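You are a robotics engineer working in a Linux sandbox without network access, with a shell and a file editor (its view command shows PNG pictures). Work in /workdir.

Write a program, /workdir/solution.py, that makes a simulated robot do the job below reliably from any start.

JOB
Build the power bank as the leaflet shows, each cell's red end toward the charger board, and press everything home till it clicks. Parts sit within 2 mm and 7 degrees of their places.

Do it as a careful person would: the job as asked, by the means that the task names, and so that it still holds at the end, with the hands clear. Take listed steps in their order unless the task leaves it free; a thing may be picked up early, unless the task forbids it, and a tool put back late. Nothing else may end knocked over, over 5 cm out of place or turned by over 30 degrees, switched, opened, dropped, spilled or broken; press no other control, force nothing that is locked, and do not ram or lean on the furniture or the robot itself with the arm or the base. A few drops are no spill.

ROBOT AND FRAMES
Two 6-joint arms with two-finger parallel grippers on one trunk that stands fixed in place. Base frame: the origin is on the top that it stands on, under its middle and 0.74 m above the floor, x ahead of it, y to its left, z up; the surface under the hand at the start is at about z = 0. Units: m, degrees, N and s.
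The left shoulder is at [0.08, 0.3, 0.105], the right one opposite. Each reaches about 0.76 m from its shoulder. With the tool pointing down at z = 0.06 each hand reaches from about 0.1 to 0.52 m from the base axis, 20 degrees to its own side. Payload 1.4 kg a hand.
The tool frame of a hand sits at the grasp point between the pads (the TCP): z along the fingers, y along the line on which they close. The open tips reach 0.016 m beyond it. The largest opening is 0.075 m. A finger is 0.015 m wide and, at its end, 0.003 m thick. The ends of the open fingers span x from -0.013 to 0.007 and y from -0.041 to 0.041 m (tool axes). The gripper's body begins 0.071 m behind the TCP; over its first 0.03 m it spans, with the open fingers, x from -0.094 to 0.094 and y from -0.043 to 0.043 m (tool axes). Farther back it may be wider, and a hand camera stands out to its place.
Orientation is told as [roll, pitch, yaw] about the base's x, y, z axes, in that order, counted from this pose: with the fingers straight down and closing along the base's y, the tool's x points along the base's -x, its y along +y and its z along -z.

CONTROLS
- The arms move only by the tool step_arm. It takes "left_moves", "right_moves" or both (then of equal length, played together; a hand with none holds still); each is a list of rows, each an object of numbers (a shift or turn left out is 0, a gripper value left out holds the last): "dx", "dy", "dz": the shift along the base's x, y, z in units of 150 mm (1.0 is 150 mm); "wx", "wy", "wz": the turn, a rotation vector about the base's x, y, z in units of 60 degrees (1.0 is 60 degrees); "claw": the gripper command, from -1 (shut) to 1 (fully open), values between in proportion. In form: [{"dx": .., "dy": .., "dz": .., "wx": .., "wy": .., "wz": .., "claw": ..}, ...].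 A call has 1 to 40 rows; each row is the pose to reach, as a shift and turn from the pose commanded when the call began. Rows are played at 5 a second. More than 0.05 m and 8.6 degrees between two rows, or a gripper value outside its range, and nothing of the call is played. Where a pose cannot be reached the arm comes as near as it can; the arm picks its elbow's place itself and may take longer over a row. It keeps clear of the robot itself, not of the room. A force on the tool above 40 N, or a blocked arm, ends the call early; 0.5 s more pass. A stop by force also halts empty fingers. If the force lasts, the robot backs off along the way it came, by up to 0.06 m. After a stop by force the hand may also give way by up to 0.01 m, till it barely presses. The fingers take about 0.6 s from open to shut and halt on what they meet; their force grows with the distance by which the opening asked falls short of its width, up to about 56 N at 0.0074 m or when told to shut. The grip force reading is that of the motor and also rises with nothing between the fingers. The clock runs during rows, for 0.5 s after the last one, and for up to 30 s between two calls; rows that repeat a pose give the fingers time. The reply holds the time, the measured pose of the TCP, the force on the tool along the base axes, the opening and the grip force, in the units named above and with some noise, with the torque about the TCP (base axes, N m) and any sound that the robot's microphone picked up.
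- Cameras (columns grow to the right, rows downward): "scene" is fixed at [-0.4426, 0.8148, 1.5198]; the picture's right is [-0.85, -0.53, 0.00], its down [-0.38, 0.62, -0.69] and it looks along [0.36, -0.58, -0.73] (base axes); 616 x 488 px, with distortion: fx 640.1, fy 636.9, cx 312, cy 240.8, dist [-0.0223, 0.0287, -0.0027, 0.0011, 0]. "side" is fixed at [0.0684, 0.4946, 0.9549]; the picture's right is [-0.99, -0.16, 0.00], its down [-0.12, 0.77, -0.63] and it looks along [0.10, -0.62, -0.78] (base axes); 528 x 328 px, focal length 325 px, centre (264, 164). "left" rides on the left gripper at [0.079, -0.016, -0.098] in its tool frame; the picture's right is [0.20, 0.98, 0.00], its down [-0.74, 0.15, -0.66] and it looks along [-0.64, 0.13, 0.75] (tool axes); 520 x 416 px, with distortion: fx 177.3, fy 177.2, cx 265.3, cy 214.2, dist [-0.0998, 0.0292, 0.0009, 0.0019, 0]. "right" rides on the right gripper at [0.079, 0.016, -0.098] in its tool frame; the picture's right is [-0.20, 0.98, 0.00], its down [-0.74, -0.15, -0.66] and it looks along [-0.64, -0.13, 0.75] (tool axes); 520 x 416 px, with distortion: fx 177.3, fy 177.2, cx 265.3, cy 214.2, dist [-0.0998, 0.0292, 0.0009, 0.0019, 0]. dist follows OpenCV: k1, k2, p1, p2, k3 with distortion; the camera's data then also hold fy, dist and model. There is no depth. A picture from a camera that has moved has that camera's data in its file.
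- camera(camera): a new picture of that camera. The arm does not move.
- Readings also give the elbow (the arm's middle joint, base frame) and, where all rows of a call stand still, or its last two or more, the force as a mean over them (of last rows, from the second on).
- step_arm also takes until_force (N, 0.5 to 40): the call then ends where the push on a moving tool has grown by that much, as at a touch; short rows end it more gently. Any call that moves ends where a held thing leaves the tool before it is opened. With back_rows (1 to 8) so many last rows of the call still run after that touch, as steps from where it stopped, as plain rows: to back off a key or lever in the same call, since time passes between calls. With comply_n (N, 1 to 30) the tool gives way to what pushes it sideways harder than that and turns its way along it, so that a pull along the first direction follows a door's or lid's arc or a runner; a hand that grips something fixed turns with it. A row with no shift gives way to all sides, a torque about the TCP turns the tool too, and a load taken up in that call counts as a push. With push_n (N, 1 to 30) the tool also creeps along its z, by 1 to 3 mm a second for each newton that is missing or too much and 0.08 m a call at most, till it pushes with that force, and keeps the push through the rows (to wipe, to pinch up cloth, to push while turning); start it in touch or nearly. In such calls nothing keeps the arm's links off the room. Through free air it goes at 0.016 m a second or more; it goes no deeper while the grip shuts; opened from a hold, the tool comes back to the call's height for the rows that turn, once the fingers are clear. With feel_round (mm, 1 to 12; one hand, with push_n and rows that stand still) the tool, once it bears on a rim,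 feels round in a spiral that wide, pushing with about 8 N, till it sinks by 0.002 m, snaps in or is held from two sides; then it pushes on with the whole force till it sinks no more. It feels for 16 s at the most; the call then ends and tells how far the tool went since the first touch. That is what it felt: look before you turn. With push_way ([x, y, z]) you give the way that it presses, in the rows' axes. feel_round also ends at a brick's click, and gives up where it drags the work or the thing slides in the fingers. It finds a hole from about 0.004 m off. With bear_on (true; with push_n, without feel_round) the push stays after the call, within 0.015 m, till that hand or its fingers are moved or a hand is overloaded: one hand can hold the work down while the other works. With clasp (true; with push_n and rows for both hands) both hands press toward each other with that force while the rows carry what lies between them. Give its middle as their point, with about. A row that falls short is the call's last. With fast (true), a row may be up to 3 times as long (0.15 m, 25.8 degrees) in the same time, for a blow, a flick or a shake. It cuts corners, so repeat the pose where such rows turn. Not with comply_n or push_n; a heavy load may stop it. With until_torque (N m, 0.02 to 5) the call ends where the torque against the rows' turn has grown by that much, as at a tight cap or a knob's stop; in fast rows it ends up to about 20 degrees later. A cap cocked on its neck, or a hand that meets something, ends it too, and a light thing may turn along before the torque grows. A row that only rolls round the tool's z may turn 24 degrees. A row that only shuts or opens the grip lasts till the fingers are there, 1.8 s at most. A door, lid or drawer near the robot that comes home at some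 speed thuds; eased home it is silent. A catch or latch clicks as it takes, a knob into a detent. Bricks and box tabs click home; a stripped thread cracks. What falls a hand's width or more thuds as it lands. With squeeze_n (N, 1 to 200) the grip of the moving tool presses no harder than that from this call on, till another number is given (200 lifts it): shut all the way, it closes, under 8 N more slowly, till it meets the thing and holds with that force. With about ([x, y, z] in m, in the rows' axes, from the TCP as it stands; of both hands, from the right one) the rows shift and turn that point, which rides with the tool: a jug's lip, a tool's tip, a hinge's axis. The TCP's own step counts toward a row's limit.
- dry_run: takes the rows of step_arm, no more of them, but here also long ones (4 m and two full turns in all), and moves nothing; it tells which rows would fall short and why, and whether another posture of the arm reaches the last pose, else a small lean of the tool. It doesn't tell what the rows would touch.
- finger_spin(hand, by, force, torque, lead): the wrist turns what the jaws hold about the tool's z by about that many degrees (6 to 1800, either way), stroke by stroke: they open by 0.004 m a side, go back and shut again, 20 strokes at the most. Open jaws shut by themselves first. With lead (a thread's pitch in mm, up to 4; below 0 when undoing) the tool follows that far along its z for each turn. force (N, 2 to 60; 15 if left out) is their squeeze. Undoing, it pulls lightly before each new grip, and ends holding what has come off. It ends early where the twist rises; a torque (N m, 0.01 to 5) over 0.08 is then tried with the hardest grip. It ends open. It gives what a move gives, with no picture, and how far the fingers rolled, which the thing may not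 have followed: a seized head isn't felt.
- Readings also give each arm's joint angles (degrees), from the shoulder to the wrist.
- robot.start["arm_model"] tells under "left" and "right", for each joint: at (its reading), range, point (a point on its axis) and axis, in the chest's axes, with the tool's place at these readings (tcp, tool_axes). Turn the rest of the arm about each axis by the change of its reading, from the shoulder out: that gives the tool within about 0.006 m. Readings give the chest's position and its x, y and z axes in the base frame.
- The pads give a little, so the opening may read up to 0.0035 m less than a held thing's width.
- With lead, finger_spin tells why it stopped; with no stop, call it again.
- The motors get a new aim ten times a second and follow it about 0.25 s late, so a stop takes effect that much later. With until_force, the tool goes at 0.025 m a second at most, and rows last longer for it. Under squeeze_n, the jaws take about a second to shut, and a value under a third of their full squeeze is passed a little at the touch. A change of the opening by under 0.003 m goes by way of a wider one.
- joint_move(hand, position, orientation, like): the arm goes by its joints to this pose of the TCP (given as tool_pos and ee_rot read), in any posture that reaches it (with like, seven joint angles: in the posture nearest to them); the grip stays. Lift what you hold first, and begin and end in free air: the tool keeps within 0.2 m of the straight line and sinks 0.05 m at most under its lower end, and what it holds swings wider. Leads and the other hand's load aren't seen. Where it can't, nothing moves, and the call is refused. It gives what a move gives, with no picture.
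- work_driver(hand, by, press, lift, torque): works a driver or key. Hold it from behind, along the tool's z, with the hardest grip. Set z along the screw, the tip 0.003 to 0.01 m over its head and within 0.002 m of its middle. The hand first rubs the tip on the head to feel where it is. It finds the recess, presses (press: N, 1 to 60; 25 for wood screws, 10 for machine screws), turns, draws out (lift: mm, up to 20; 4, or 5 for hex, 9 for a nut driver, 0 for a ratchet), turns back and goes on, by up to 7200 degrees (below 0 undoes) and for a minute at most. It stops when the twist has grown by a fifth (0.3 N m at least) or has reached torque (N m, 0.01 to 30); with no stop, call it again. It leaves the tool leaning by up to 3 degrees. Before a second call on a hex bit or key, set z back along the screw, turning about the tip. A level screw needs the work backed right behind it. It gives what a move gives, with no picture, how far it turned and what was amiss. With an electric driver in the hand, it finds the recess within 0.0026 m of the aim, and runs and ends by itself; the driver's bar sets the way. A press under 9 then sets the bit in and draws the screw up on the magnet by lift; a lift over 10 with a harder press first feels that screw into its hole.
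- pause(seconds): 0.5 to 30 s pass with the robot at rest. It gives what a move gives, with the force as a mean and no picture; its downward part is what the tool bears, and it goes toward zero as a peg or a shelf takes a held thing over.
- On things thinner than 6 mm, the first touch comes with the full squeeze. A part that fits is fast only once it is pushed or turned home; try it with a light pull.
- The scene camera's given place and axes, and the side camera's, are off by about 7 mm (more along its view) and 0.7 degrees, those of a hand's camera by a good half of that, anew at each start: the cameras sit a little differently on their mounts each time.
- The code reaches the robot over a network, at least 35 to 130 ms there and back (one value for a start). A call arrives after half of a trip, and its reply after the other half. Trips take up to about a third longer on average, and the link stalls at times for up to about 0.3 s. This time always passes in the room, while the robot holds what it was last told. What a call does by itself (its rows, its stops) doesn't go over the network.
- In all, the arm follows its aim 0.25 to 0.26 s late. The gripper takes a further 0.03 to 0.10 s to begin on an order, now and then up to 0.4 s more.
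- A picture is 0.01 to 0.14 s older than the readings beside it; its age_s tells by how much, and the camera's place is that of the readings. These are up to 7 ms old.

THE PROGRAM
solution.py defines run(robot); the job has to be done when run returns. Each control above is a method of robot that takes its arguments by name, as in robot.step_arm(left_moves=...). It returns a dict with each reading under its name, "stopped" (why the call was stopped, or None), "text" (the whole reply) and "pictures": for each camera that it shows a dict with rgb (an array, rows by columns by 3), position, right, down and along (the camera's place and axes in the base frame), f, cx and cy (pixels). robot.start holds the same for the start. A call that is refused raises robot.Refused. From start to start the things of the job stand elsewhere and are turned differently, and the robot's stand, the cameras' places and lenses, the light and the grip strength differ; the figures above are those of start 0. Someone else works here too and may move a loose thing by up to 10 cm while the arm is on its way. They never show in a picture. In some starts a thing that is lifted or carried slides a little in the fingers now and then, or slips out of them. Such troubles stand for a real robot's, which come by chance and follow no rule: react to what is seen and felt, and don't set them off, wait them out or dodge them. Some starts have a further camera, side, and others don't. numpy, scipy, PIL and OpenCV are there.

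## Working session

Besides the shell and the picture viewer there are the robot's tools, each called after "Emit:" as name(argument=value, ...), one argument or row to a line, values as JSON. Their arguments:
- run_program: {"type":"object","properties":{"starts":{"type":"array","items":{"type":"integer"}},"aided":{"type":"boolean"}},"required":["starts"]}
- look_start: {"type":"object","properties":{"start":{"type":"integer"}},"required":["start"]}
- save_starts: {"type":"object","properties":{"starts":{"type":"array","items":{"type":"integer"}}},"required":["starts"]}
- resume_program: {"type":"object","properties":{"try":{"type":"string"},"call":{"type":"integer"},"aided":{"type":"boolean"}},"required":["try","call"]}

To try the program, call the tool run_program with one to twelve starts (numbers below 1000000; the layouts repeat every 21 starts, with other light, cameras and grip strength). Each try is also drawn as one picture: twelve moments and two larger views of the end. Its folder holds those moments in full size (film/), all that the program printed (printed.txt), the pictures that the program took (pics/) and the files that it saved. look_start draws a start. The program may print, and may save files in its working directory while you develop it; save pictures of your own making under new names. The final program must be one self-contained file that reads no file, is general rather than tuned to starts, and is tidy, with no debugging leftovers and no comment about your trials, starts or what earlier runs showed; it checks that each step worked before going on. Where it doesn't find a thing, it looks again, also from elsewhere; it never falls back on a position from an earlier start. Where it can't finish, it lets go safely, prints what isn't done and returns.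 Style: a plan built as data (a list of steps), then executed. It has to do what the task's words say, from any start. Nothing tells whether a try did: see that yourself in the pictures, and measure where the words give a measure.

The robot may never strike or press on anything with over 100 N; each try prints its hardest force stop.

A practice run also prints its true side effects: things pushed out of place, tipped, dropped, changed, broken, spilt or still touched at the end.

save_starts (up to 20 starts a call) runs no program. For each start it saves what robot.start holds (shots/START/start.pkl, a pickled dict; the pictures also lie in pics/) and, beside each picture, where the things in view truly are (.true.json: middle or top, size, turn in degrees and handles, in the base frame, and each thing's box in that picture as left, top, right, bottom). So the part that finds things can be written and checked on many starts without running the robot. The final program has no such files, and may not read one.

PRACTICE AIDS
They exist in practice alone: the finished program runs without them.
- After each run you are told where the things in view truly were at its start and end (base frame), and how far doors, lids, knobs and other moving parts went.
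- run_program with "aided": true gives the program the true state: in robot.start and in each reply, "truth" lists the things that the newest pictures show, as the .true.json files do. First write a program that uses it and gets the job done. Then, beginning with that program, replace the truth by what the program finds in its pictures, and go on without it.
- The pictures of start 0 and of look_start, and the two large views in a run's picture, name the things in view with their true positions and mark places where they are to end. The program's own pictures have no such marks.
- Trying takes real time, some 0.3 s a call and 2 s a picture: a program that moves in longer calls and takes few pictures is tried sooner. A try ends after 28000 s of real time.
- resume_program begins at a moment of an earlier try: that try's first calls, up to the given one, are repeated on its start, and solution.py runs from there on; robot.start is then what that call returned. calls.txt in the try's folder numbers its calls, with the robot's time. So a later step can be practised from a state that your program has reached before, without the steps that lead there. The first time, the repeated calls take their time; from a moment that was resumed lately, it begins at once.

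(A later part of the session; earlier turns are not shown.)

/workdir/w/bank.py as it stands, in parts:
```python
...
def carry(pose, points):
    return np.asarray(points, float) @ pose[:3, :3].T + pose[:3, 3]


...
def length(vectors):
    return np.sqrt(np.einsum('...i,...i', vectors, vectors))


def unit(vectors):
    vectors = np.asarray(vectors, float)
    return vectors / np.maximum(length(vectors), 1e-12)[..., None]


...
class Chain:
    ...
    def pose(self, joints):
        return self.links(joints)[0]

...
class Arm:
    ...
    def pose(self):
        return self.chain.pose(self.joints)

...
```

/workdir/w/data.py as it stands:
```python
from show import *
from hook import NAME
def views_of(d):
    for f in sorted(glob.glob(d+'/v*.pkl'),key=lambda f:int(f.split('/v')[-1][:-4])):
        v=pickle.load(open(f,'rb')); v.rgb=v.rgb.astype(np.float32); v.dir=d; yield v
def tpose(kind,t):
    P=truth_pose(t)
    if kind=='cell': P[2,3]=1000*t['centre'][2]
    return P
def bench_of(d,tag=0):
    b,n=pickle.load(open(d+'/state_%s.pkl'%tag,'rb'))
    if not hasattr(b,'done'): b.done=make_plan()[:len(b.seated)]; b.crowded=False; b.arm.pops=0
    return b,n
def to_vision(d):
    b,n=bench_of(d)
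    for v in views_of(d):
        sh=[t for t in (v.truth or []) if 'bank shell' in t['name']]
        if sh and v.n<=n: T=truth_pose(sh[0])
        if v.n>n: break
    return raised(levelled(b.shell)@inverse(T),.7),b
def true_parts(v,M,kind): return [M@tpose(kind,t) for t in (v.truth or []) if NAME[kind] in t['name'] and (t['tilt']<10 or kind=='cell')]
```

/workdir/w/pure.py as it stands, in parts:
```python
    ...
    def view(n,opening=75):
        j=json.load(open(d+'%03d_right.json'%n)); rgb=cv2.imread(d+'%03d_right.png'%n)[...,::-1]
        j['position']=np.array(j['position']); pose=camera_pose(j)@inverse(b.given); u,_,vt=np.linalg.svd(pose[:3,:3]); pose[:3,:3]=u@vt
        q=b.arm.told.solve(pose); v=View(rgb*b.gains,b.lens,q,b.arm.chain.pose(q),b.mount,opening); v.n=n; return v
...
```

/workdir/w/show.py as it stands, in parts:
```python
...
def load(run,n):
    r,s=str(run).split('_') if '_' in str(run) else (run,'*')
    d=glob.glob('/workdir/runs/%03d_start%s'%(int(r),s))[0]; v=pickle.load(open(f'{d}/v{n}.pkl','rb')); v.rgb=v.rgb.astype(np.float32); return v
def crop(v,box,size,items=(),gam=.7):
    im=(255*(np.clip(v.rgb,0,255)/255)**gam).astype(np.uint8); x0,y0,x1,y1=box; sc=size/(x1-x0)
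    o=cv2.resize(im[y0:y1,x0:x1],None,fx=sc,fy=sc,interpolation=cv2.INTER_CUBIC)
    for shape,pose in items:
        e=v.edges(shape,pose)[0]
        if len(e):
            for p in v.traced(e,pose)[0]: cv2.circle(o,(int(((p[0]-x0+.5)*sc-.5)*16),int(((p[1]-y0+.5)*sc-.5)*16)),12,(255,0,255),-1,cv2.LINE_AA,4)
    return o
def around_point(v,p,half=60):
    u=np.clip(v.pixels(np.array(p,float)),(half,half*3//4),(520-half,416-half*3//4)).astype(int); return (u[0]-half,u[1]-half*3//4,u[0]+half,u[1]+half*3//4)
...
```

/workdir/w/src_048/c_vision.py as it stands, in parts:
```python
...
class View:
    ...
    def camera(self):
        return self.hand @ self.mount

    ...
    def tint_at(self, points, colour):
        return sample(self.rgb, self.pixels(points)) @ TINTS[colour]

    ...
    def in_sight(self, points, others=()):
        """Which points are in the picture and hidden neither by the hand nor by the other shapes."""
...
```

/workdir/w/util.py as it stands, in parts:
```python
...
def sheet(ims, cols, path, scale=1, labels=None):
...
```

```bash
cd /workdir; W=420 python w/sum.py 50; cat w/lg.sh
```

```text
== start 126 steps 15 calls 1059 sim 1800
  1 charger board: 80:find_shell; 99:put_down
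  2 button cap: 175:the held thing left the tool; 227:put_down
  3 display shell: 356:find_shell; 368:examine
  10 middle cell: 743:the held thing left the tool
  12 left cell: 865:gone
== start 131 steps 13 calls 2570 sim 3800
  2 button cap: 138:the held thing left the tool; 150:gone; 181:put_down; 210:put_down; 240:put_down
  4 red strip: 365:the held thing left the tool; 396:put_down; 429:put_down
  13 first strap: 952:the held thing left the tool; 965:gone
  ..1037:the held thing left the tool; 1048:gone; 1125:find_shell; 1137:examine; 1174:find_shell; 1186:examine; 1267:find_shell; 1279:examine; 1315:find_shell; 1327:examine; 1363:find_shell; 1375:examine; 1403:put_down; 1477:find_shell; 1489:examine; 1525:find_shell; 1537:examine; 1620:find_shell; 1632:examine; 1669:find_shell; 1681:examine; 1756:find_shell; 1768:examine; 1804:find_shell; 1816:examine
== start 132 steps 15 calls 1180 sim 1855
  1 charger board: 75:find_shell; 94:put_down
  5 yellow strip: 330:the held thing left the tool; 351:the yellow strip has moved; 381:put_down; 409:put_down; 439:put_down; 471:put_down; 504:put_down; 504:the yellow strip cannot be turned to suit it; 537:put_down
  6 black strip: 604:gone
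  8 right cell: 740:the held thing left the tool; 768:STOP the held thing left the tool; the comma; 782:the cell has fallen onto a seat
  10 middle cell: 869:the held thing left the tool; 882:gone
  14 second strap: 1087:the held thing left the tool
== start 136 steps 15 calls 1189 sim 1913
  3 display shell: 192:the held thing left the tool; 209:gone; 224:gone; 233:gone; 248:gone; 263:gone; 278:gone; 309:put_down; 340:put_down; 369:put_down; 400:put_down; 431:put_down; 431:the display cannot be turned to suit its sea; 463:put_down
  4 red strip: 527:the held thing left the tool
  8 right cell: 775:the held thing left the tool
  14 second strap: 1092:the held thing left the tool
== start 211 steps 15 calls 1175 sim 1845
  1 charger board: 79:find_shell; 97:put_down; 119:the held thing left the tool; 131:gone
  2 button cap: 205:the held thing left the tool; 216:gone; 247:put_down; 275:put_down; 308:put_down; 336:put_down
  12 left cell: 879:put_down
  15 lid shell: 1052:the held thing left the tool; 1068:the lid lies too close to the shell; 1076:find_shell; 1094:put_down
== start 213 steps 13 calls 1894 sim 2880
  3 display shell: 185:the held thing left the tool; 196:gone
  10 middle cell: 586:the held thing left the tool; 597:gone
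  ..792:the held thing left the tool; 857:the grip on the strap failed; 884:STOP the held thing left the tool; the comma; 910:STOP the held thing left the tool; the comma; 937:STOP the held thing left the tool; the comma; 963:STOP the held thing left the tool; the comma; 1048:find_shell; 1060:examine; 1134:find_shell; 1149:examine; 1161:the strap has fallen onto a seat; 1196:find_shell; 1208:examine; 
== start 214 steps 15 calls 964 sim 1479
  3 display shell: 222:find_shell; 234:examine; 246:the display has fallen onto a seat
  9 left cell: 573:the held thing left the tool
  15 lid shell: 907:the held thing left the tool
== start 217 steps 15 calls 1054 sim 1619
  2 button cap: 149:put_down; 166:the cap has moved; 178:gone; 207:put_down; 236:put_down
  6 black strip: 505:find_shell; 520:examine
  7 middle cell: 546:the held thing left the tool; 572:the grip on the cell failed; 586:the cell has fallen onto a seat
  8 right cell: 616:put_down
  12 left cell: 834:put_down
  15 lid shell: 992:STOP the held thing left the tool; the comma
== start 219 steps 0 calls 333 sim 408
  ..78:find_shell; 90:put_down; 90:STOP the held thing left the tool; the comma; 181:find_shell; 181:the shell is nowhere to be seen; 253:find_shell; 253:the shell is nowhere to be seen; 319:find_shell; 319:the shell is nowhere to be seen; FAILED; 326:put_down
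== start 223 steps 15 calls 1109 sim 1712
  1 charger board: 96:the held thing left the tool; 107:gone
  2 button cap: 202:put_down; 231:put_down; 260:put_down
  3 display shell: 338:the held thing left the tool
  10 middle cell: 698:put_down
  13 first strap: 910:the held thing left the tool; 924:gone
  14 second strap: 1001:the held thing left the tool
  15 lid shell: 1079:the held thing left the tool; 1093:the lid has fallen onto a seat
== start 226 steps 15 calls 918 sim 1326
  1 charger board: 78:find_shell; 95:put_down
  2 button cap: 162:the held thing left the tool
  3 display shell: 221:gone
  6 black strip: 399:STOP the held thing left the tool; the comma
  7 middle cell: 483:the held thing left the tool
  10 middle cell: 657:the held thing left the tool
== start 230 steps 15 calls 1291 sim 2061
  1 charger board: 76:find_shell; 93:put_down; 113:the held thing left the tool
  3 display shell: 244:gone; 261:the display has moved; 272:gone; 304:put_down
  4 red strip: 379:the held thing left the tool
  6 black strip: 568:find_shell; 583:examine
  10 middle cell: 779:put_down; 779:the held thing left the tool; 790:gone; 823:put_down
  11 right cell: 915:put_down
  12 left cell: 998:put_down
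  13 first strap: 1068:the held thing left the tool; 1080:gone
  14 second strap: 1141:gone; 1162:the held thing left the tool
  15 lid shell: 1226:STOP the held thing left the tool; the comma
#!/bin/sh
# lg.sh RUN START [from-call] [to-call] : condensed log
awk -v a=${3:-0} -v b=${4:-99999} '{n=substr($1,2)+0; if ($1 ~ /^\[/ && n>=a && n<=b) print}' /workdir/runs/$(printf %03d $(expr $1 + 0))_start$2/log.txt | grep -v -E "SAVED|calibrate|let_go|find |insert .*->|pick_up.*->|fetch|fasten|TROUBLE|align .*->|sight_shell.*True|lower .*True|kept_in_grip.*True|(glide|push|settle).*-> None err \[ ?-?[01]\.[0-9]* +-?[01]\.[0-9]* +-?[01]\..*F \[ ?-?[0-3]\.[0-9]* +-?[0-3]\.[0-9]* +-?[0-${Z:-3}]\.[0-9]* *\]${X:+|$X}" | sed -E 's/ +/ /g; s/(err \[ ?[^ ]+ [^ ]+ [^ ]+)[^]]*/\1/; s/ arr( [^ ]*| \(.*\))? -> (True|False) Fit\(P\([^)]*\)/ \2/; s/close_in .*END/close_in/; s/locate .*->/locate/; s/(sight_loose v[0-9]+) .*->/\1/; s/(choose [a-z ]*) -> .*Pick/\1 Pick/; s/^\[([0-9]+) [0-9]+s\]/\1/; s/-> None //; s/push P\([^)]*\)/push/; s/(STATE [a-z ]*) shell .* ([a-z]+\([^)]*\))$/\1/; s/(grip .*) at P.*/\1/; s/ of the (first|second) row//; s/lower P\([^)]*\)/lower/; s/ (pace|shake|within|tries)=[0-9.]*//g' | cut -c1-${W:-170}
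```

```bash
cd /workdir; X='fused|settle|glide|grip|make_up' W=190 sh w/lg.sh 50 131 1025 1140 | head -40; echo; X='fused|settle|glide|make_up|sight_held' W=190 sh w/lg.sh 50 213 780 1062 | head -70
```

```text
1029 close_in Fit(P(159.8,-616.6,10.9 h-100.4 t0.1) s1.00 v1.00)
1036 FORCED DROP strap P(234.0,-526.8,43.5 h173.9 t0.2)
1037 MISHAP the held thing left the tool
1039 recover 
1039 choose_shell second strap 
1048 locate None 
1060 locate Fit(P(232.9,-505.6,2.0 h-100.2 t0.0) s0.81 v1.00) EST (215.9,-51.8,3.9) y-12 t0 TRUE (215.3,-52.5,8.0) y167 t180 foot5
1063 choose second strap Pick(P(0.0,11.0,2.0 h-90.0 t0.0) y90 w14 o26 ())) 
1067 close_in Fit(P(234.0,-505.1,1.7 h-100.2 t0.1) s1.00 v1.00)
1076 sight_held v1076 True s1.00 v0.65) held P(12.4,-0.0,5.8 h-90.0 t0.0) EST (50.9,0.5,39.4) y-0 t0 TRUE (52.0,-0.8,45.0) y-180 t175 foot41
1079 sight_held v1079 True s0.98 v0.64) held P(12.4,-0.0,5.7 h-90.0 t0.3) EST (47.8,-0.4,30.3) y0 t0 TRUE (48.0,-0.7,35.0) y-180 t175 foot32
1081 sight_held v1081 True s1.00 v0.64) held P(12.5,-0.0,5.7 h-90.0 t0.3) EST (48.4,0.8,31.2) y-0 t0 TRUE (48.0,0.3,37.0) y-180 t175 foot33
1084 sight_held v1084 True s1.00 v0.64) held P(12.5,-0.0,5.7 h-90.0 t0.5) EST (48.9,-0.0,31.1) y0 t0 TRUE (49.0,-0.7,36.0) y-180 t175 foot32
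1087 sight_held v1087 True s1.00 v0.46) held P(12.4,-0.0,5.7 h-90.0 t0.6) EST (48.4,0.5,21.5) y0 t0 TRUE (48.0,0.3,27.0) y-180 t175 foot23
1090 seems_placed second strap -> True 
1094 push 8 err [ 1.59 0.01 -0.68] F [0. 0. 5.9]
1095 push 12 err [ 1.58 0.3 -1.08] F [ 0.5 -0.5 8.7]
1096 push 16 err [ 1.29 0.43 -1.57] F [ 0.6 0.4 11.3]
1097 push 20 err [ 1.29 0.43 -1.97] F [ 0.1 -1. 16.3]
1098 push 24 err [ 1.59 0.34 -2.37] F [-0.4 0.8 19.2]
1100 press second strap (0 0 6) -> True 
1101 seems_placed second strap -> True 
1105 push 8 err [ 1.73 0.55 -0.63] F [-1.6 0. 5.9]
1106 push 12 err [ 1.73 0.74 -0.93] F [-0.2 -1.1 9. ]
1107 push 16 err [ 1.64 0.49 -1.52] F [-1.7 0.8 12.5]
1108 push 20 err [ 1.73 0.97 -1.92] F [-0.9 -0.3 16.6]
1109 push 24 err [ 1.54 0.53 -2.31] F [-1. 0.5 19. ]
1111 press second strap (0 22 6) -> True 
1112 seems_placed second strap -> True 
1116 push 8 err [ 1.56 0.14 -0.98] F [0.6 0.8 4.7]
1117 push 12 err [ 1.44 0.14 -1.56] F [0.2 0. 8.7]
1118 push 16 err [ 1.45 0.18 -1.95] F [-1.8 1.2 11.5]
1119 push 20 err [ 1.45 0.08 -2.06] F [ 0.3 0. 15.7]
1120 push 24 err [ 1.45 0.21 -2.35] F [ 0. 0.2 19. ]
1122 press second strap (0 -22 6) -> True 
1125 find_shell 
1137 locate Fit(P(279.6,-337.0,18.6 h92.0 t0.1) s0.68 v0.81) EST (49.5,0.5,21.8) y180 t0 TRUE (49.0,0.3,25.0) y-180 t180 foot22
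1137 examine second strap -> False 
1138 seems_placed second strap -> True 

780 locate Fit(P(270.4,-609.1,10.8 h-92.6 t0.0) s1.00 v1.00) EST (348.9,0.1,13.2) y-0 t0 TRUE (347.4,1.2,13.0) y0 t0 foot10
783 choose second strap Pick(P(0.0,11.0,2.0 h-90.0 t0.0) y90 w14 o26 ())) 
787 close_in Fit(P(270.8,-609.2,10.7 h-92.6 t0.1) s1.00 v1.00)
789 grip 0 15 13.7
791 FORCED DROP strap P(286.3,-614.8,34.8 h177.4 t0.2)
792 MISHAP the held thing left the tool
793 grip 0 0.0
794 recover 
794 choose_shell second strap 
806 locate Fit(P(276.3,-633.6,-0.5 h-91.1 t20.4) s0.74 v1.00) EST (374.1,7.1,1.7) y1 t20 TRUE (374.1,7.6,6.0) y-178 t159 foot0
813 rake strap@P(276.3,-633.6,-0.5 h-91.1 t20.4) second strap -> True 
825 locate Fit(P(280.4,-644.5,-0.8 h-91.5 t21.5) s0.75 v1.00) EST (384.9,11.6,1.4) y1 t22 TRUE (384.9,11.2,6.0) y-180 t157 foot0
832 rake strap@P(280.4,-644.5,-0.8 h-91.5 t21.5) second strap -> True 
844 locate Fit(P(268.5,-656.3,0.4 h-92.3 t0.1) s0.77 v1.00) EST (396.1,0.3,2.7) y0 t0 no shell
847 choose second strap Pick(P(0.1,-11.0,4.6 h-90.0 t10.0) y90 w14 o26 ())) 
852 close_in Fit(P(266.9,-656.8,-0.1 h-92.4 t0.1) s0.82 v1.00)
856 grip 0 15 0.2
857 grip 26.00 26.0
857 MISHAP the grip on the strap failed
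858 grip 29.00 29.0
861 recover 
861 choose_shell second strap 
873 locate Fit(P(267.9,-664.5,-3.2 h-91.4 t0.1) s1.00 v1.00) EST (404.3,0.0,-0.8) y1 t0 no shell
876 choose second strap Pick(P(0.1,11.0,4.6 h-90.0 t10.0) y90 w14 o22 ())) 
880 close_in Fit(P(268.5,-664.8,-3.5 h-91.5 t0.1) s0.84 v1.00)
883 grip 0 15 13.3
884 !! stopped in row 5 (right hand): the held thing left the tool; the commanded pose is now the measured one ['stopped in row 5 (right hand): the held thing left the tool; the commanded po
884 MISHAP stopped in row 5 (right hand): the held thing left the tool; the commanded pose is now the measured one
885 grip 0 0.7
887 recover 
887 choose_shell second strap 
899 locate Fit(P(264.3,-672.2,0.1 h-92.3 t0.0) s0.81 v1.00) EST (412.2,-3.2,2.5) y0 t0 TRUE (412.7,-2.4,3.0) y-180 t180 foot0
902 choose second strap Pick(P(0.1,-11.0,4.6 h-90.0 t10.0) y90 w14 o22 ())) 
906 close_in Fit(P(264.2,-673.3,-0.3 h-92.5 t0.1) s0.83 v1.00)
909 grip 0 15 12.7
910 !! stopped in row 3 (right hand): the held thing left the tool; the commanded pose is now the measured one ['stopped in row 3 (right hand): the held thing left the tool; the commanded po
910 MISHAP stopped in row 3 (right hand): the held thing left the tool; the commanded pose is now the measured one
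911 grip 0 0.9
913 recover 
913 choose_shell second strap 
925 locate Fit(P(264.9,-675.2,-3.7 h-91.8 t6.0) s0.93 v1.00) EST (414.8,-2.5,-1.3) y1 t6 no shell
928 choose second strap Pick(P(0.1,-11.0,4.6 h-90.0 t10.0) y90 w14 o18 ())) 
932 close_in Fit(P(265.3,-675.1,-3.4 h-92.0 t5.8) s0.84 v0.99)
936 grip 0 15 13.3
937 !! stopped in row 4 (right hand): the held thing left the tool; the commanded pose is now the measured one ['stopped in row 4 (right hand): the held thing left the tool; the commanded po
937 MISHAP stopped in row 4 (right hand): the held thing left the tool; the commanded pose is now the measured one
938 grip 0 0.0
940 recover 
940 choose_shell second strap 
952 locate Fit(P(265.7,-682.0,-3.7 h91.0 t12.5) s0.87 v1.00) EST (421.2,-1.5,-1.4) y-177 t12 TRUE (418.6,-1.1,3.0) y-177 t180 foot0
955 choose second strap Pick(P(-0.0,-11.0,3.3 h90.0 t0.0) y90 w14 o18 ())) 
959 close_in Fit(P(266.0,-681.9,-3.4 h90.3 t13.5) s0.94 v0.84)
962 grip 0 15 13.1
963 !! stopped in row 4 (right hand): the held thing left the tool; the commanded pose is now the measured one ['stopped in row 4 (right hand): the held thing left the tool; the commanded po
963 MISHAP stopped in row 4 (right hand): the held thing left the tool; the commanded pose is now the measured one
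964 grip 0 0.2
965 recover 
965 choose_shell second strap 
977 locate Fit(P(264.7,-681.4,-0.2 h-91.0 t0.0) s1.00 v1.00) EST (421.3,-2.4,2.2) y1 t0 no shell
980 choose second strap Pick(P(-0.2,0.0,5.5 h180.0 t24.0) y0 w68 o75 ())) 
984 close_in Fit(P(264.9,-679.9,-0.7 h-90.9 t0.1) s0.64 v1.00)
988 grip 0 15 66.9
1009 grip 72.00 71.6
1011 seems_placed second strap -> True 
1017 push 8 err [ 0.78 -0.67 0.18] F [ 1.5 -0.9 6.7]
1018 push 12 err [ 0.79 -0.88 0.08] F [ 0.8 -0.2 8.8]
1019 push 16 err [ 0.79 -0.99 -0.12] F [ 0.4 -0.3 14.4]
1020 push 20 err [ 0.76 -0.78 -0.25] F [-0.1 -2. 17.5]
1021 push 24 err [ 1.06 -0.67 -0.45] F [ 0.3 -0.3 21.6]
1023 press second strap (0 0 6) -> True 
```

```bash
cd /workdir; X='fused' W=200 sh w/lg.sh 50 219 60 110 | head -30; ls runs/050_start219/v*.pkl | sed 's/.*v//;s/.pkl//' | sort -n | tr '\n' ' '; ls runs/050_start131/v10[4-9]*.pkl | sed 's/.*v//;s/.pkl//' | tr '\n' ' ';  ls runs/050_start213/v8??.pkl | sed 's/.*v//;s/.pkl//' | tr '\n' ' '
```

```text
75 measure [25] P(67.8,-748.0,0.0 h-89.0 t0.0)P(499.7,-315.5,0.0 h-2.0 t0.0)[(260, 360)]
75 get_bearings 
78 find_shell 
80 resting_place charger board shell@P(233.8,-300.9,-0.3 h-3.3 t0.2) P(0.0,0.0,14.0 h180.0 t0.0) Grip(point=(0, 0, 16), yaw=0, width=68, -> P(90.0,-545.0,0.7 h0.0 t0.0) 
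80 choose_shell charger board -> (shell@P(233.8,-300.9,-0.3 h-3.3 t0.2) Fit(P(233.8,-300.9,-0.3 h-3.3 t0.2) s0.00 v0.00) Pick(P(0.0,0.0,14.0 h180.0 t0.0) y0 w68 o75 ())) 
84 close_in Fit(P(233.3,-301.8,0.5 h-3.5 t0.2) s0.93 v0.76)
85 make_up P(233.2,-301.8,14.5 h176.5 t0.2) 1.60 err [-0.37 -0.57 0.6] F [ 0.4 -0.2 0. ]
86 grip 0 15 67.8
88 resting_place charger board shell@P(-0.3,0.0,14.6 h180.0 t0.0) P(-0.3,0.0,14.6 h180.0 t0.0) Grip(point=(0, 0, 16), yaw=0, width=68, -> P(90.0,-545.0,0.7 h0.0 t0.0) 
90 !! stopped in row 11 (right hand): the held thing left the tool; the commanded pose is now the measured one ['stopped in row 11 (right hand): the held thing left the tool; the commanded pose is now
90 MISHAP stopped in row 11 (right hand): the held thing left the tool; the commanded pose is now the measured one
91 grip 0 29.5
94 recover 
94 choose_shell charger board 
100 locate Fit(P(250.2,-102.1,13.8 h-89.7 t0.0) s0.88 v1.00) EST (52.4,369.7,17.8) y-88 t0 TRUE (56.3,238.8,10.0) y-100 t0 foot13
103 choose charger board Pick(P(-3.0,0.0,5.7 h-0.0 t0.0) y180 w55 o67 ())) 
3 6 9 12 15 18 21 24 27 30 33 36 39 42 45 48 51 54 57 60 63 66 69 72 75 78 84 97 100 108 111 120 123 126 129 132 135 138 142 145 148 151 154 157 160 163 166 169 172 175 178 181 192 195 198 201 204 207 210 214 217 220 223 226 229 232 235 238 241 244 247 250 253 261 264 267 270 273 276 279 283 286 289 292 295 298 301 304 307 310 313 316 319 333 334 1042 1045 1048 105 1051 1054 1057 1060 1067 1076 1079 1081 1084 1087 1090 800 803 806 816 819 822 825 835 838 841 844 852 864 867 870 873 880 890 893 896 899 
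```

```bash
cd /workdir/w; python show.py 50_219 84,97,111,123,126,145 @248,-350,20,130 raw; python - <<'E'
from show import *
for n in (97,111,126,333):
    v=load('50_219',n); print(n,[(t['centre'],t['yaw'],t['tilt'],t['foot_top_z']) for t in v.truth if 'shell' in t['name']])
E
```

```text
97 [([0.248, -0.35, 0.02], 10.0, 17, [-0.001, 0.042])]
111 [([0.248, -0.35, 0.02], 10.0, 17, [-0.001, 0.042])]
126 [([0.248, -0.35, 0.02], 10.0, 17, [-0.001, 0.042])]
333 [([0.248, -0.35, 0.02], 10.0, 17, [-0.001, 0.042])]
```

View /workdir/w/a.png

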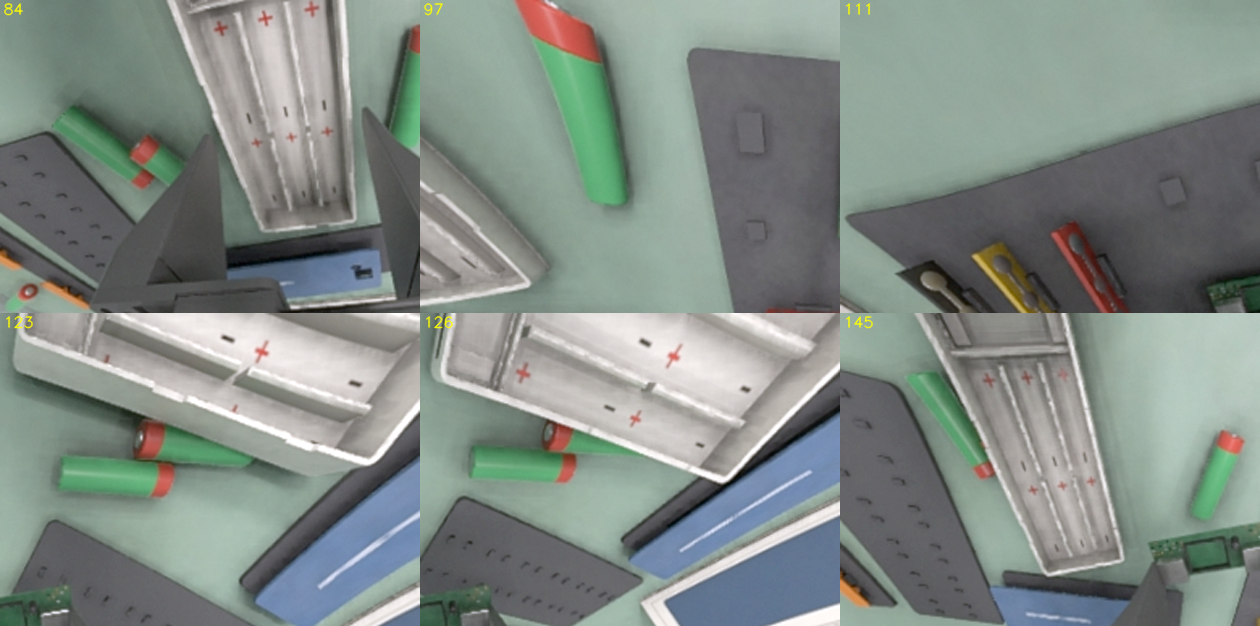

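```bash
cd /workdir/w; cat > t90.py <<'E'
from data import *
ims=[];lab=[]
for run,ns in (('50_131',(1051,1054,1057,1060,1128,1131)),('50_213',(800,803,838,890,893,896)),('50_213',(777,780)),('50_131',(1022,1025)),('50_230',(1165,1168))):
    for n in ns:
        r,s=run.split('_'); fs=sorted(glob.glob('/workdir/runs/050_start%s/v*.pkl'%s),key=lambda f:abs(int(f.split('/v')[-1][:-4])-n)); n=int(fs[0].split('/v')[-1][:-4])
        v=load(run,n); F=[f for k,f in v.fits if k=='strap']
        if not F: continue
        f=max(F,key=merit); ims.append(crop(v,around_point(v,f.pose[:3,3],44),230,gam=1)); lab.append('%s %d'%(s,n))
sheet(ims,6,'/workdir/w/a.png',labels=lab)
E
python t90.py; sed -n 1,135p ../src/b_shapes.py
```

```text
# ---------------------------------------------------------------- shapes

# For each colour, the mix of red, green and blue that rises at an edge into it.
TINTS = {
    'white': (1, 0, 0), 'black': (-0.6, -0.8, -0.6), 'green': (-0.8, 1, -0.4),
    'red': (1, -1, 0), 'orange': (0.8, -0.2, -0.6), 'yellow': (0.5, 0.3, -0.8),
    'blue': (-0.7, -0.5, 1.1), 'cyan': (-0.3, 0.4, 0.4), 'gap': (0.7, 0, -1.1),
    'silver': (0.5, 0, 0.5), 'circuit': (-1, 1.2, -0.5), 'peg': (0.5, -1.5, 0), 'plus': (1, -1, 0),
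    'glow': (-1, 0, 1),
}
COLOURS, TINT_TABLE = list(TINTS), np.array(list(TINTS.values()))


@dataclass
class Edges:
    """Points on edges, each with the way along the edge, the way into its colour, and that colour."""
    points: np.ndarray
    along: np.ndarray
    inward: np.ndarray
    colours: np.ndarray

    def __getitem__(self, chosen):
        return Edges(*(column[chosen] for column in vars(self).values()))

    def __len__(self):
        return len(self.points)

    @staticmethod
    def joined(pieces):
        return Edges(*(np.concatenate(column) for column in zip(*(vars(p).values() for p in pieces))))


def line(a, b, inward, colour, step=2.0):
    a, b = np.array(a, float), np.array(b, float)
    count = max(1, round(length(b - a) / step))
    points = a + (np.arange(count)[:, None] + 0.5) / count * (b - a)
    return Edges(points, *(np.array([row] * count) for row in (unit(b - a), unit(inward), COLOURS.index(colour))))


def rectangle(x, y, z, colour, step=1.5):
    corners = np.array([(x[0], y[0], z), (x[1], y[0], z), (x[1], y[1], z), (x[0], y[1], z)], float)
    return [line(a + 0.1 * (b - a), b - 0.1 * (b - a), np.cross(UP, b - a), colour, step)
            for a, b in zip(corners, np.roll(corners, -1, 0))]


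class Solid:
    """A convex body. Its outline serves to fit poses if it has a colour, or one to stand out against."""

    def __init__(self, points, colour=None, against=None, step=2.0):
        hull = ConvexHull(np.array(points, float))
        self.corners, self.colour = hull.points[hull.vertices], colour
        self.planes = np.unique(hull.equations.round(5) + 0.0, axis=0)
        self.middle = self.corners.mean(0)
        self.radius = length(self.corners - self.middle).max()
        self.edges = None
        if colour or against:
            touches = np.abs(self.corners @ self.planes[:, :3].T + self.planes[:, 3]) < 0.003
            pieces, faces = [], []
            for i, j in itertools.combinations(range(len(self.corners)), 2):
                normals = self.planes[touches[i] & touches[j], :3]
                if len(normals) == 2:
                    inward = normals.sum(0) * (1 if against else -1)
                    pieces.append(line(self.corners[i], self.corners[j], inward, colour or against, step))
                    faces += [normals] * len(pieces[-1])
            self.edges, self.faces = Edges.joined(pieces), np.array(faces)

    def outline(self, eye):
        facing = np.einsum('nij,nj->ni', self.faces, eye - self.edges.points) > 0
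        return self.edges[facing[:, 0] != facing[:, 1]]

    def distance(self, points):
        return (points @ self.planes[:, :3].T + self.planes[:, 3]).max(-1)

    def crossing(self, eye, points, margin=0.0):
        """How far before each point the ray from the eye enters the body (nan: it does not)."""
        rays = points - eye
        rate = unit(rays) @ self.planes[:, :3].T
        reach = (margin - self.planes[:, 3] - self.planes[:, :3] @ eye) / np.where(rate == 0, 1e-9, rate)
        enter = np.where(rate < 0, reach, 0).max(1)
        leave = np.where(rate >= 0, reach, np.inf).min(1)
        return np.where(leave > enter, length(rays) - enter, np.nan)


def box(x, y, z, colour=None, **options):
    return Solid(list(itertools.product(x, y, z)), colour, **options)


def rod(a, b, radius, colour=None, sides=20, **options):
    a, b = np.array(a, float), np.array(b, float)
    across = np.linalg.svd((b - a)[None])[2][1:]
    ring = np.array([direction(360 * k / sides)[:2] for k in range(sides)]) @ across
    ring *= 2 * radius / (1 + np.cos(np.pi / sides))
    return Solid(np.vstack([a + ring, b + ring]), colour, **options)


def slab(x, y, z, rounding, colour, **options):
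    """A plate with rounded corners that reaches x and y to either side."""
    arc = [rounding * (direction(a)[:2] - 1) + (x, y) for a in (0, 45, 90)]
    return Solid([(u * p[0], v * p[1], h) for p in arc for u in (-1, 1) for v in (-1, 1) for h in z],
                 colour, **options)


class Shape:
    """Solids, with marks: edges on their upper faces, and on the sides that look along x."""

    def __init__(self, solids, marks=(), sides=()):
        self.solids, self.marks, self.sides = solids, list(marks), list(sides)
        self.corners = np.vstack([s.corners for s in solids])
        self.middle = (self.corners.min(0) + self.corners.max(0)) / 2
        self.radius = length(self.corners - self.middle).max()

    def edges(self, eye):
        """The edges that can be seen from the eye, which is given in the shape's frame."""
        pieces = [m[m.points[:, 2] < eye[2]] for m in self.marks]
        pieces += [m[np.sign(m.points[:, 0]) * unit(eye - m.points)[:, 0] > 0.25] for m in self.sides]
        for solid in self.solids:
            if solid.edges is not None:
                outline = solid.outline(eye)
                beside = outline.points - 0.4 * outline.inward
                for other in self.solids:
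                    if other is not solid and solid.colour and other.colour == solid.colour:
                        free = np.isnan(other.crossing(eye, beside))
                        outline, beside = outline[free], beside[free]
                pieces.append(outline)
        edges = Edges.joined(pieces)
        return edges[~self.hides(eye, edges.points, -0.15)]

    def spun(self, turn):
        """The pose of the shape once it is turned about its own middle."""
        return frame(self.middle, turn) @ frame(-self.middle)

    def hides(self, eye, points, margin):
        hidden = np.zeros(len(points), bool)
        for solid in self.solids:
            hidden |= solid.crossing(eye, points, margin) > 0
```

View /workdir/w/a.png

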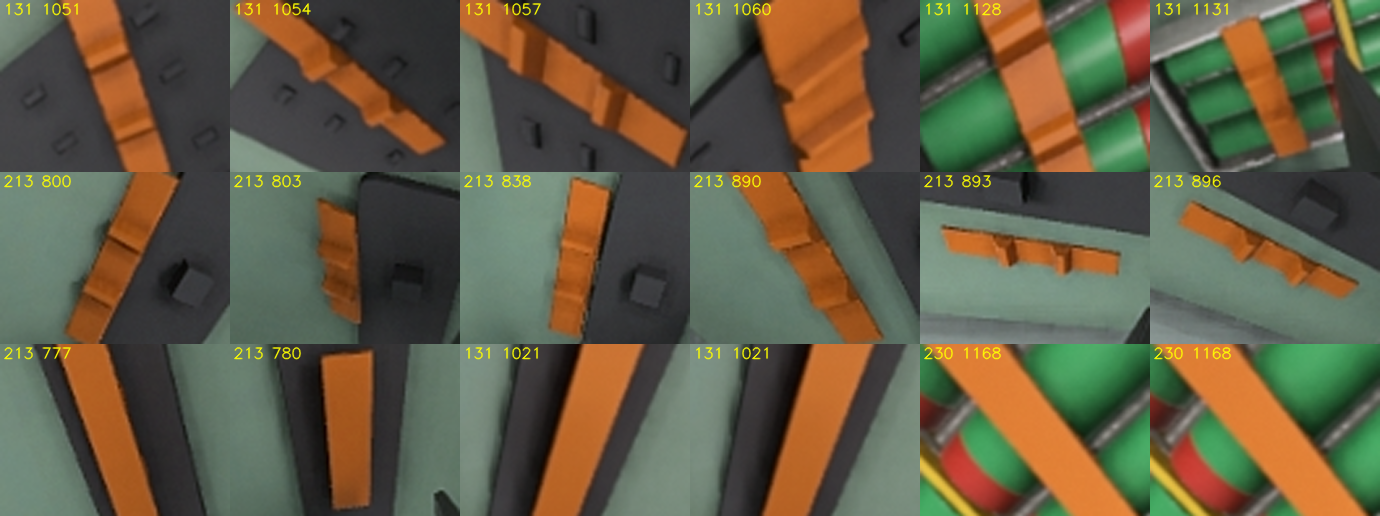

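```bash
cd /workdir; f() { grep -E "locate|choose |resting_place|FORCED|rake|grip 0 15|close_in" runs/050_start$1/log.txt | awk -v a=$2 -v b=$3 '{n=substr($1,2)+0; if(n>=a&&n<=b)print}' | sed -E 's/ +/ /g; s/^\[([0-9]+) [0-9]+s\]/\1/; s/locate .*-> Fit/L /; s/choose .*Pick/C /; s/resting_place .*->/R/; s/close_in .*END Fit/ci /; s/grip 0 15 -> None ([0-9.]+) at/g \1/; s/EST.*TRUE \([^)]*\)/T/' | grep -v " ci " | cut -c1-110; echo; }; f 223 150 290; f 211 205 365; f 132 330 565; f 136 278 490
```

```text
166 L (P(273.9,-64.7,5.6 h44.8 t0.0) s1.00 v1.00) T y174 t0 foot5
166 FORCED RAKE cap@P(273.9,-64.7,5.6 h44.8 t0.0)
173 rake cap@P(273.9,-64.7,5.6 h44.8 t0.0) button cap -> True 
185 L (P(261.7,-47.1,5.0 h49.8 t90.0) s0.97 v1.00) T y81 t90 foot-1
186 C (P(2.0,0.0,10.0 h0.0 t90.0) y0 w8 o20 (0, 270))) 
192 g 7.1 P(263.7,-37.4,2.4 h-99.4 t0.1)
194 R P(15.0,-545.0,4.7 h165.0 t90.0) 
214 L (P(15.7,-544.4,4.8 h164.8 t90.0) s1.00 v1.00) T y166 t90 foot-2
215 C (P(-1.9,0.0,6.5 h-0.0 t54.0) y0 w8 o20 (0, 54))) 
222 g 6.8 P(11.6,-543.7,8.1 h164.3 t35.9)
224 R P(120.0,-545.0,1.5 h-165.0 t12.0) 
243 L (P(119.9,-547.2,4.9 h12.8 t90.0) s1.00 v1.00) T y25 t90 foot-1
244 C (P(1.9,-0.0,6.5 h-0.0 t54.0) y0 w8 o20 (0, 306))) 
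250 g 6.8 P(114.0,-549.8,7.0 h23.6 t36.0)
252 R P(105.0,-545.0,1.5 h0.0 t12.0) 
272 L (P(103.9,-546.1,0.7 h-14.7 t0.1) s1.00 v1.00) T y97 t0 foot0
275 C (P(-0.0,-0.0,8.0 h60.0 t0.0) y0 w8 o20 ())) 
283 g 6.5 P(103.5,-547.7,8.8 h46.5 t0.1)

216 locate cap@P(210.5,-242.1,11.0 h-0.3 t0.0) -> None 
231 L (P(157.0,-251.9,4.6 h-165.7 t89.9) s1.00 v1.00) T y179 t90 foot-1
232 C (P(2.7,0.7,15.4 h15.0 t72.0) y0 w8 o16 (0, 108))) 
238 g 7.0 P(142.6,-254.7,6.8 h-171.4 t23.3)
240 R P(300.0,-230.0,4.7 h-60.0 t90.0) 
259 L (P(300.3,-230.8,4.7 h123.7 t89.9) s1.00 v1.00) T y105 t90 foot-1
260 C (P(1.9,0.0,6.5 h180.0 t54.0) y0 w8 o20 (0, 54))) 
266 g 6.7 P(297.9,-225.4,6.8 h120.3 t36.1)
268 R P(120.0,-545.0,1.5 h-165.0 t12.0) 
287 L (P(125.3,-543.0,4.7 h6.2 t89.9) s1.00 v1.00) T y-15 t90 foot-1
288 C (P(1.9,0.0,6.5 h180.0 t54.0) y0 w8 o20 (0, 54))) 
297 g 6.8 P(120.0,-543.8,7.0 h-179.6 t35.8)
299 R P(120.0,-545.0,1.5 h-165.0 t12.0) 
320 L (P(125.0,-542.4,4.7 h30.9 t90.0) s1.00 v1.00) T y-180 t90 foot-1
321 C (P(1.9,-0.0,6.5 h-0.0 t54.0) y0 w8 o20 (0, 306))) 
327 g 6.7 P(118.4,-544.3,7.7 h15.2 t35.9)
329 R P(15.0,-545.0,1.5 h180.0 t12.0) 
348 L (P(14.9,-545.3,0.6 h144.0 t0.0) s1.00 v1.00) T y-162 t0 foot0
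351 C (P(0.0,0.0,8.0 h-120.0 t0.0) y0 w8 o20 ())) 
357 g 7.0 P(14.7,-545.9,8.8 h22.9 t0.0)

344 L (P(219.5,-169.0,5.4 h179.4 t0.1) s0.66 v0.95) T y-79 t90 foot13
347 C (P(-0.0,-0.0,14.5 h90.0 t0.0) y90 w3 o15 ())) 
351 close_in yellow strip@P(219.5,-169.0,5.4 h179.4 t0.1) Fit(P(219.5,-169.0,5.4 h179.4 t0.1) s0.66 v0.95) Pic
365 L (P(229.1,-170.0,15.9 h-48.7 t90.0) s0.80 v0.96) T y-79 t90 foot13
366 C (P(2.0,-0.0,8.5 h90.0 t90.0) y0 w17 o29 (90, 90))) 
372 g 16.2 P(221.5,-169.7,14.5 h-90.7 t0.3)
374 R P(75.0,-545.0,2.2 h-60.0 t90.0) 
393 L (P(75.0,-543.4,2.2 h26.4 t90.0) s0.80 v1.00) T y150 t90 foot0
394 C (P(-3.4,-0.0,-2.1 h0.0 t66.0) y0 w62 o74 (0, 246))) 
400 g 61.4 P(76.3,-544.0,4.6 h118.9 t23.8)
402 R P(105.0,-545.0,2.2 h-135.0 t90.0) 
421 L (P(93.5,-555.3,2.3 h-113.6 t90.0) s0.80 v1.00) T y76 t90 foot0
422 C (P(3.9,4.7,8.5 h-120.0 t90.0) y0 w17 o29 (90, 240))) 
430 g 15.8 P(103.0,-551.3,5.1 h135.5 t29.9)
432 R P(15.0,-545.0,2.2 h-15.0 t90.0) 
451 L (P(15.1,-545.5,2.0 h39.7 t90.0) s0.80 v1.00) T y15 t90 foot0
452 C (P(-4.8,-0.0,6.8 h180.0 t48.0) y0 w62 o74 (0, 312))) 
460 g 61.0 P(21.2,-546.5,6.9 h-15.1 t41.8)
462 R P(15.0,-545.0,0.8 h-30.0 t4.0) 
484 L (P(15.9,-544.7,0.4 h149.9 t0.2) s0.80 v1.00) T y-180 t0 foot0
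488 C (P(-0.6,0.0,12.1 h180.0 t18.0) y0 w62 o74 (0, 18))) 
494 g 61.2 P(16.6,-544.9,12.4 h-29.9 t17.8)
496 R P(105.0,-545.0,0.7 h15.0 t0.0) 
518 L (P(104.5,-544.9,0.6 h-165.0 t0.5) s0.89 v1.00) T y45 t0 foot0
522 C (P(0.8,-0.0,12.2 h-0.0 t24.0) y0 w62 o74 (0, 24))) 
528 g 61.2 P(102.8,-543.9,12.8 h-165.1 t24.4)
530 R P(120.0,-65.0,0.7 h-15.0 t0.0) 
549 L (P(119.6,-63.5,0.8 h165.5 t0.1) s0.80 v1.00) T y15 t0 foot0
552 C (P(-0.0,-0.1,14.5 h90.0 t12.0) y90 w3 o15 ())) 
559 g 3.3 P(118.7,-63.1,15.7 h-104.6 t12.1)

278 locate display@P(291.2,-275.2,19.2 h-22.5 t77.9) -> None 
293 L (P(288.8,-254.5,20.6 h-35.1 t69.5) s0.78 v0.90) T y62 t69 foot9
294 C (P(6.1,0.4,7.6 h174.0 t90.0) y0 w15 o20 (-90, 6))) 
300 g 14.9 P(288.8,-262.7,26.5 h142.6 t25.0)
302 R P(120.0,-545.0,9.7 h-165.0 t90.0) 
321 L (P(120.2,-545.8,9.5 h-164.5 t90.0) s0.88 v1.00) T y-67 t90 foot0
323 C (P(-0.0,-1.7,8.0 h-90.0 t60.0) y90 w14 o26 (0, 60))) 
331 g 13.5 P(118.7,-537.1,7.7 h105.1 t29.9)
333 R P(120.0,-545.0,9.7 h-165.0 t90.0) 
352 L (P(121.3,-547.4,9.6 h-164.8 t89.9) s1.00 v1.00) T y-67 t90 foot0
354 C (P(-0.0,-1.7,8.0 h-90.0 t60.0) y90 w14 o26 (0, 60))) 
360 g 13.5 P(119.7,-539.2,8.3 h104.9 t30.0)
362 R P(120.0,-545.0,9.7 h-165.0 t90.0) 
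381 L (P(120.9,-545.3,9.6 h15.3 t89.9) s1.00 v1.00) T y-67 t90 foot0
383 C (P(0.0,1.7,8.0 h90.0 t60.0) y90 w14 o26 (0, 60))) 
391 g 13.8 P(118.9,-536.4,6.9 h105.0 t29.7)
393 R P(120.0,-545.0,9.7 h-165.0 t90.0) 
412 L (P(120.8,-544.8,9.7 h-164.5 t89.9) s1.00 v1.00) T y-66 t90 foot0
414 C (P(-0.0,-1.7,8.0 h-90.0 t60.0) y90 w14 o26 (0, 60))) 
422 g 13.5 P(119.1,-536.8,8.3 h105.1 t29.9)
424 R P(195.0,-515.0,9.7 h-150.0 t90.0) 
445 L (P(195.9,-516.5,9.6 h30.0 t89.9) s0.99 v1.00) T y-52 t90 foot0
446 C (P(0.0,1.6,7.8 h90.0 t54.0) y90 w14 o26 (0, 54))) 
454 g 13.4 P(191.1,-508.3,7.1 h119.8 t35.8)
456 R P(15.0,-545.0,2.6 h-45.0 t12.0) 
475 L (P(14.6,-543.6,0.6 h-45.1 t0.1) s0.93 v1.00) T y53 t0 foot0
478 C (P(-0.0,-0.0,9.0 h90.0 t0.0) y90 w14 o26 ())) 
484 g 13.6 P(14.4,-545.2,10.4 h44.8 t0.1)
```

```bash
cd /workdir/w; grep -n -A8 "def tint_at\|def in_sight" ../src/c_vision.py | head -40; cat > t91.py <<'E'
from data import *
def rough(view,pose):
    points=carry(pose,[[(x,y,5.2) for x in (-2,0,2)] for y in np.arange(-21,21.1,1)])
    shades=view.tint_at(points,'white').mean(1)
    r=np.abs(shades[3:-3]-(shades[:-6]+shades[6:])/2)
    return 100*np.sqrt(np.mean(r**2))/shades.mean(), view.in_sight(points[:,1]).mean()
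R={0:[],1:[]}
for d in sorted(glob.glob('/workdir/runs/050_start*')):
    for f in sorted(glob.glob(d+'/v*.pkl'),key=lambda f:int(f.split('/v')[-1][:-4]))[-130:]:
        v=pickle.load(open(f,'rb')); F=[f for k,f in v.fits if k=='strap' and f.support>.7 and f.seen>.7]
        if not F or not v.truth: continue
        v.rgb=v.rgb.astype(np.float32); f=max(F,key=merit); T=[t for t in v.truth if 'strap' in t['name']]
        if not T: continue
        t=min(T,key=lambda t:length(1000*np.array(t['centre'][:2])-f.pose[:2,3]))
        if length(1000*np.array(t['centre'][:2])-f.pose[:2,3])>25: continue
        r,s=rough(v,f.pose); face=unit(v.camera[:3,3]-f.pose[:3,3])@f.pose[:3,2]
        if s==1: R[t['tilt']>90].append((round(r,1),round(face,1),d[-3:],v.n))
for k in R: a=np.array([x[0] for x in R[k]]); print(k,len(a),np.percentile(a,[0,5,25,50,75,95,100]))
print(sorted(R[0])[-8:],sorted(R[1])[:8])
E
python t91.py
```

```text
108:    def tint_at(self, points, colour):
109-        return sample(self.rgb, self.pixels(points)) @ TINTS[colour]
110-
111-    def pixels(self, points):
112-        return self.lens.pixels(carry(inverse(self.camera), points))
113-
114-    def on_level(self, pixels, height):
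115-        """Where the rays through these pixels meet the level plane at that height."""
116-        rays, eye = self.lens.rays(pixels) @ self.camera[:3, :3].T, self.camera[:3, 3]
--
119:    def in_sight(self, points, others=()):
120-        """Which points are in the picture and hidden neither by the hand nor by the other shapes."""
121-        eye, clear = self.camera[:3, 3], self.lens.holds(self.pixels(points))
122-        hand = [(FINGERS[s], self.hand @ frame((0, s * self.opening / 2, 0))) for s in (-1, 1)]
123-        for shape, pose in hand + [(GRIPPER, self.hand)] + list(others):
124-            middle = carry(pose, shape.middle) - eye
125-            near = clear & (length(np.cross(unit(points - eye), middle)) < shape.radius + 2)
126-            if near.any():
127-                back = inverse(pose)
0 140 [0.1 0.2 0.3 0.4 0.8 1.6 3.6]Traceback (most recent call last):
  File "/workdir/w/t91.py", line 18, in <module>
    for k in R: a=np.array([x[0] for x in R[k]]); print(k,len(a),np.percentile(a,[0,5,25,50,75,95,100]))
                                                                 ~~~~~~~~~~~~~^^^^^^^^^^^^^^^^^^^^^^^^^
    return _quantile_unchecked(
        a, q, axis, out, overwrite_input, method, keepdims, weights)
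    return _ureduce(a,
                    func=_quantile_ureduce_func,
    ...<5 lines>...
                    overwrite_input=overwrite_input,
                    method=method)
    r = func(a, **kwargs)
    result = _quantile(arr,
                       quantiles=q,
    ...<2 lines>...
                       out=out,
                       weights=wgt)
    slices_having_nans = np.isnan(arr[-1, ...])
                                  ~~~^^^^^^^^^
IndexError: index -1 is out of bounds for axis 0 with size 0
```

```bash
cd /workdir/w; sed -i "s/\[-130:\]:/[(0 if d[-3:] in ('131','213') else -100):]:/" t91.py; python t91.py
```

```text
0 175 [0.1  0.2  0.3  0.4  0.7  1.53 3.6 ]
1 134 [ 2.3   3.17  5.6   9.45 15.97 19.6  22.  ]
[(np.float64(1.6), np.float64(0.8), '226', 801), (np.float64(1.7), np.float64(0.8), '226', 799), (np.float64(1.8), np.float64(0.9), '126', 932), (np.float64(1.8), np.float64(1.0), '136', 1084), (np.float64(1.9), np.float64(0.8), '217', 933), (np.float64(2.6), np.float64(0.8), '131', 977), (np.float64(3.5), np.float64(0.9), '126', 1005), (np.float64(3.6), np.float64(0.9), '132', 1109)] [(np.float64(2.3), np.float64(0.7), '131', 1387), (np.float64(2.9), np.float64(0.4), '213', 822), (np.float64(2.9), np.float64(0.6), '213', 1072), (np.float64(2.9), np.float64(0.8), '131', 1810), (np.float64(3.0), np.float64(0.6), '213', 1060), (np.float64(3.0), np.float64(0.8), '131', 1557), (np.float64(3.1), np.float64(0.7), '131', 1531), (np.float64(3.2), np.float64(0.6), '131', 1048)]
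```

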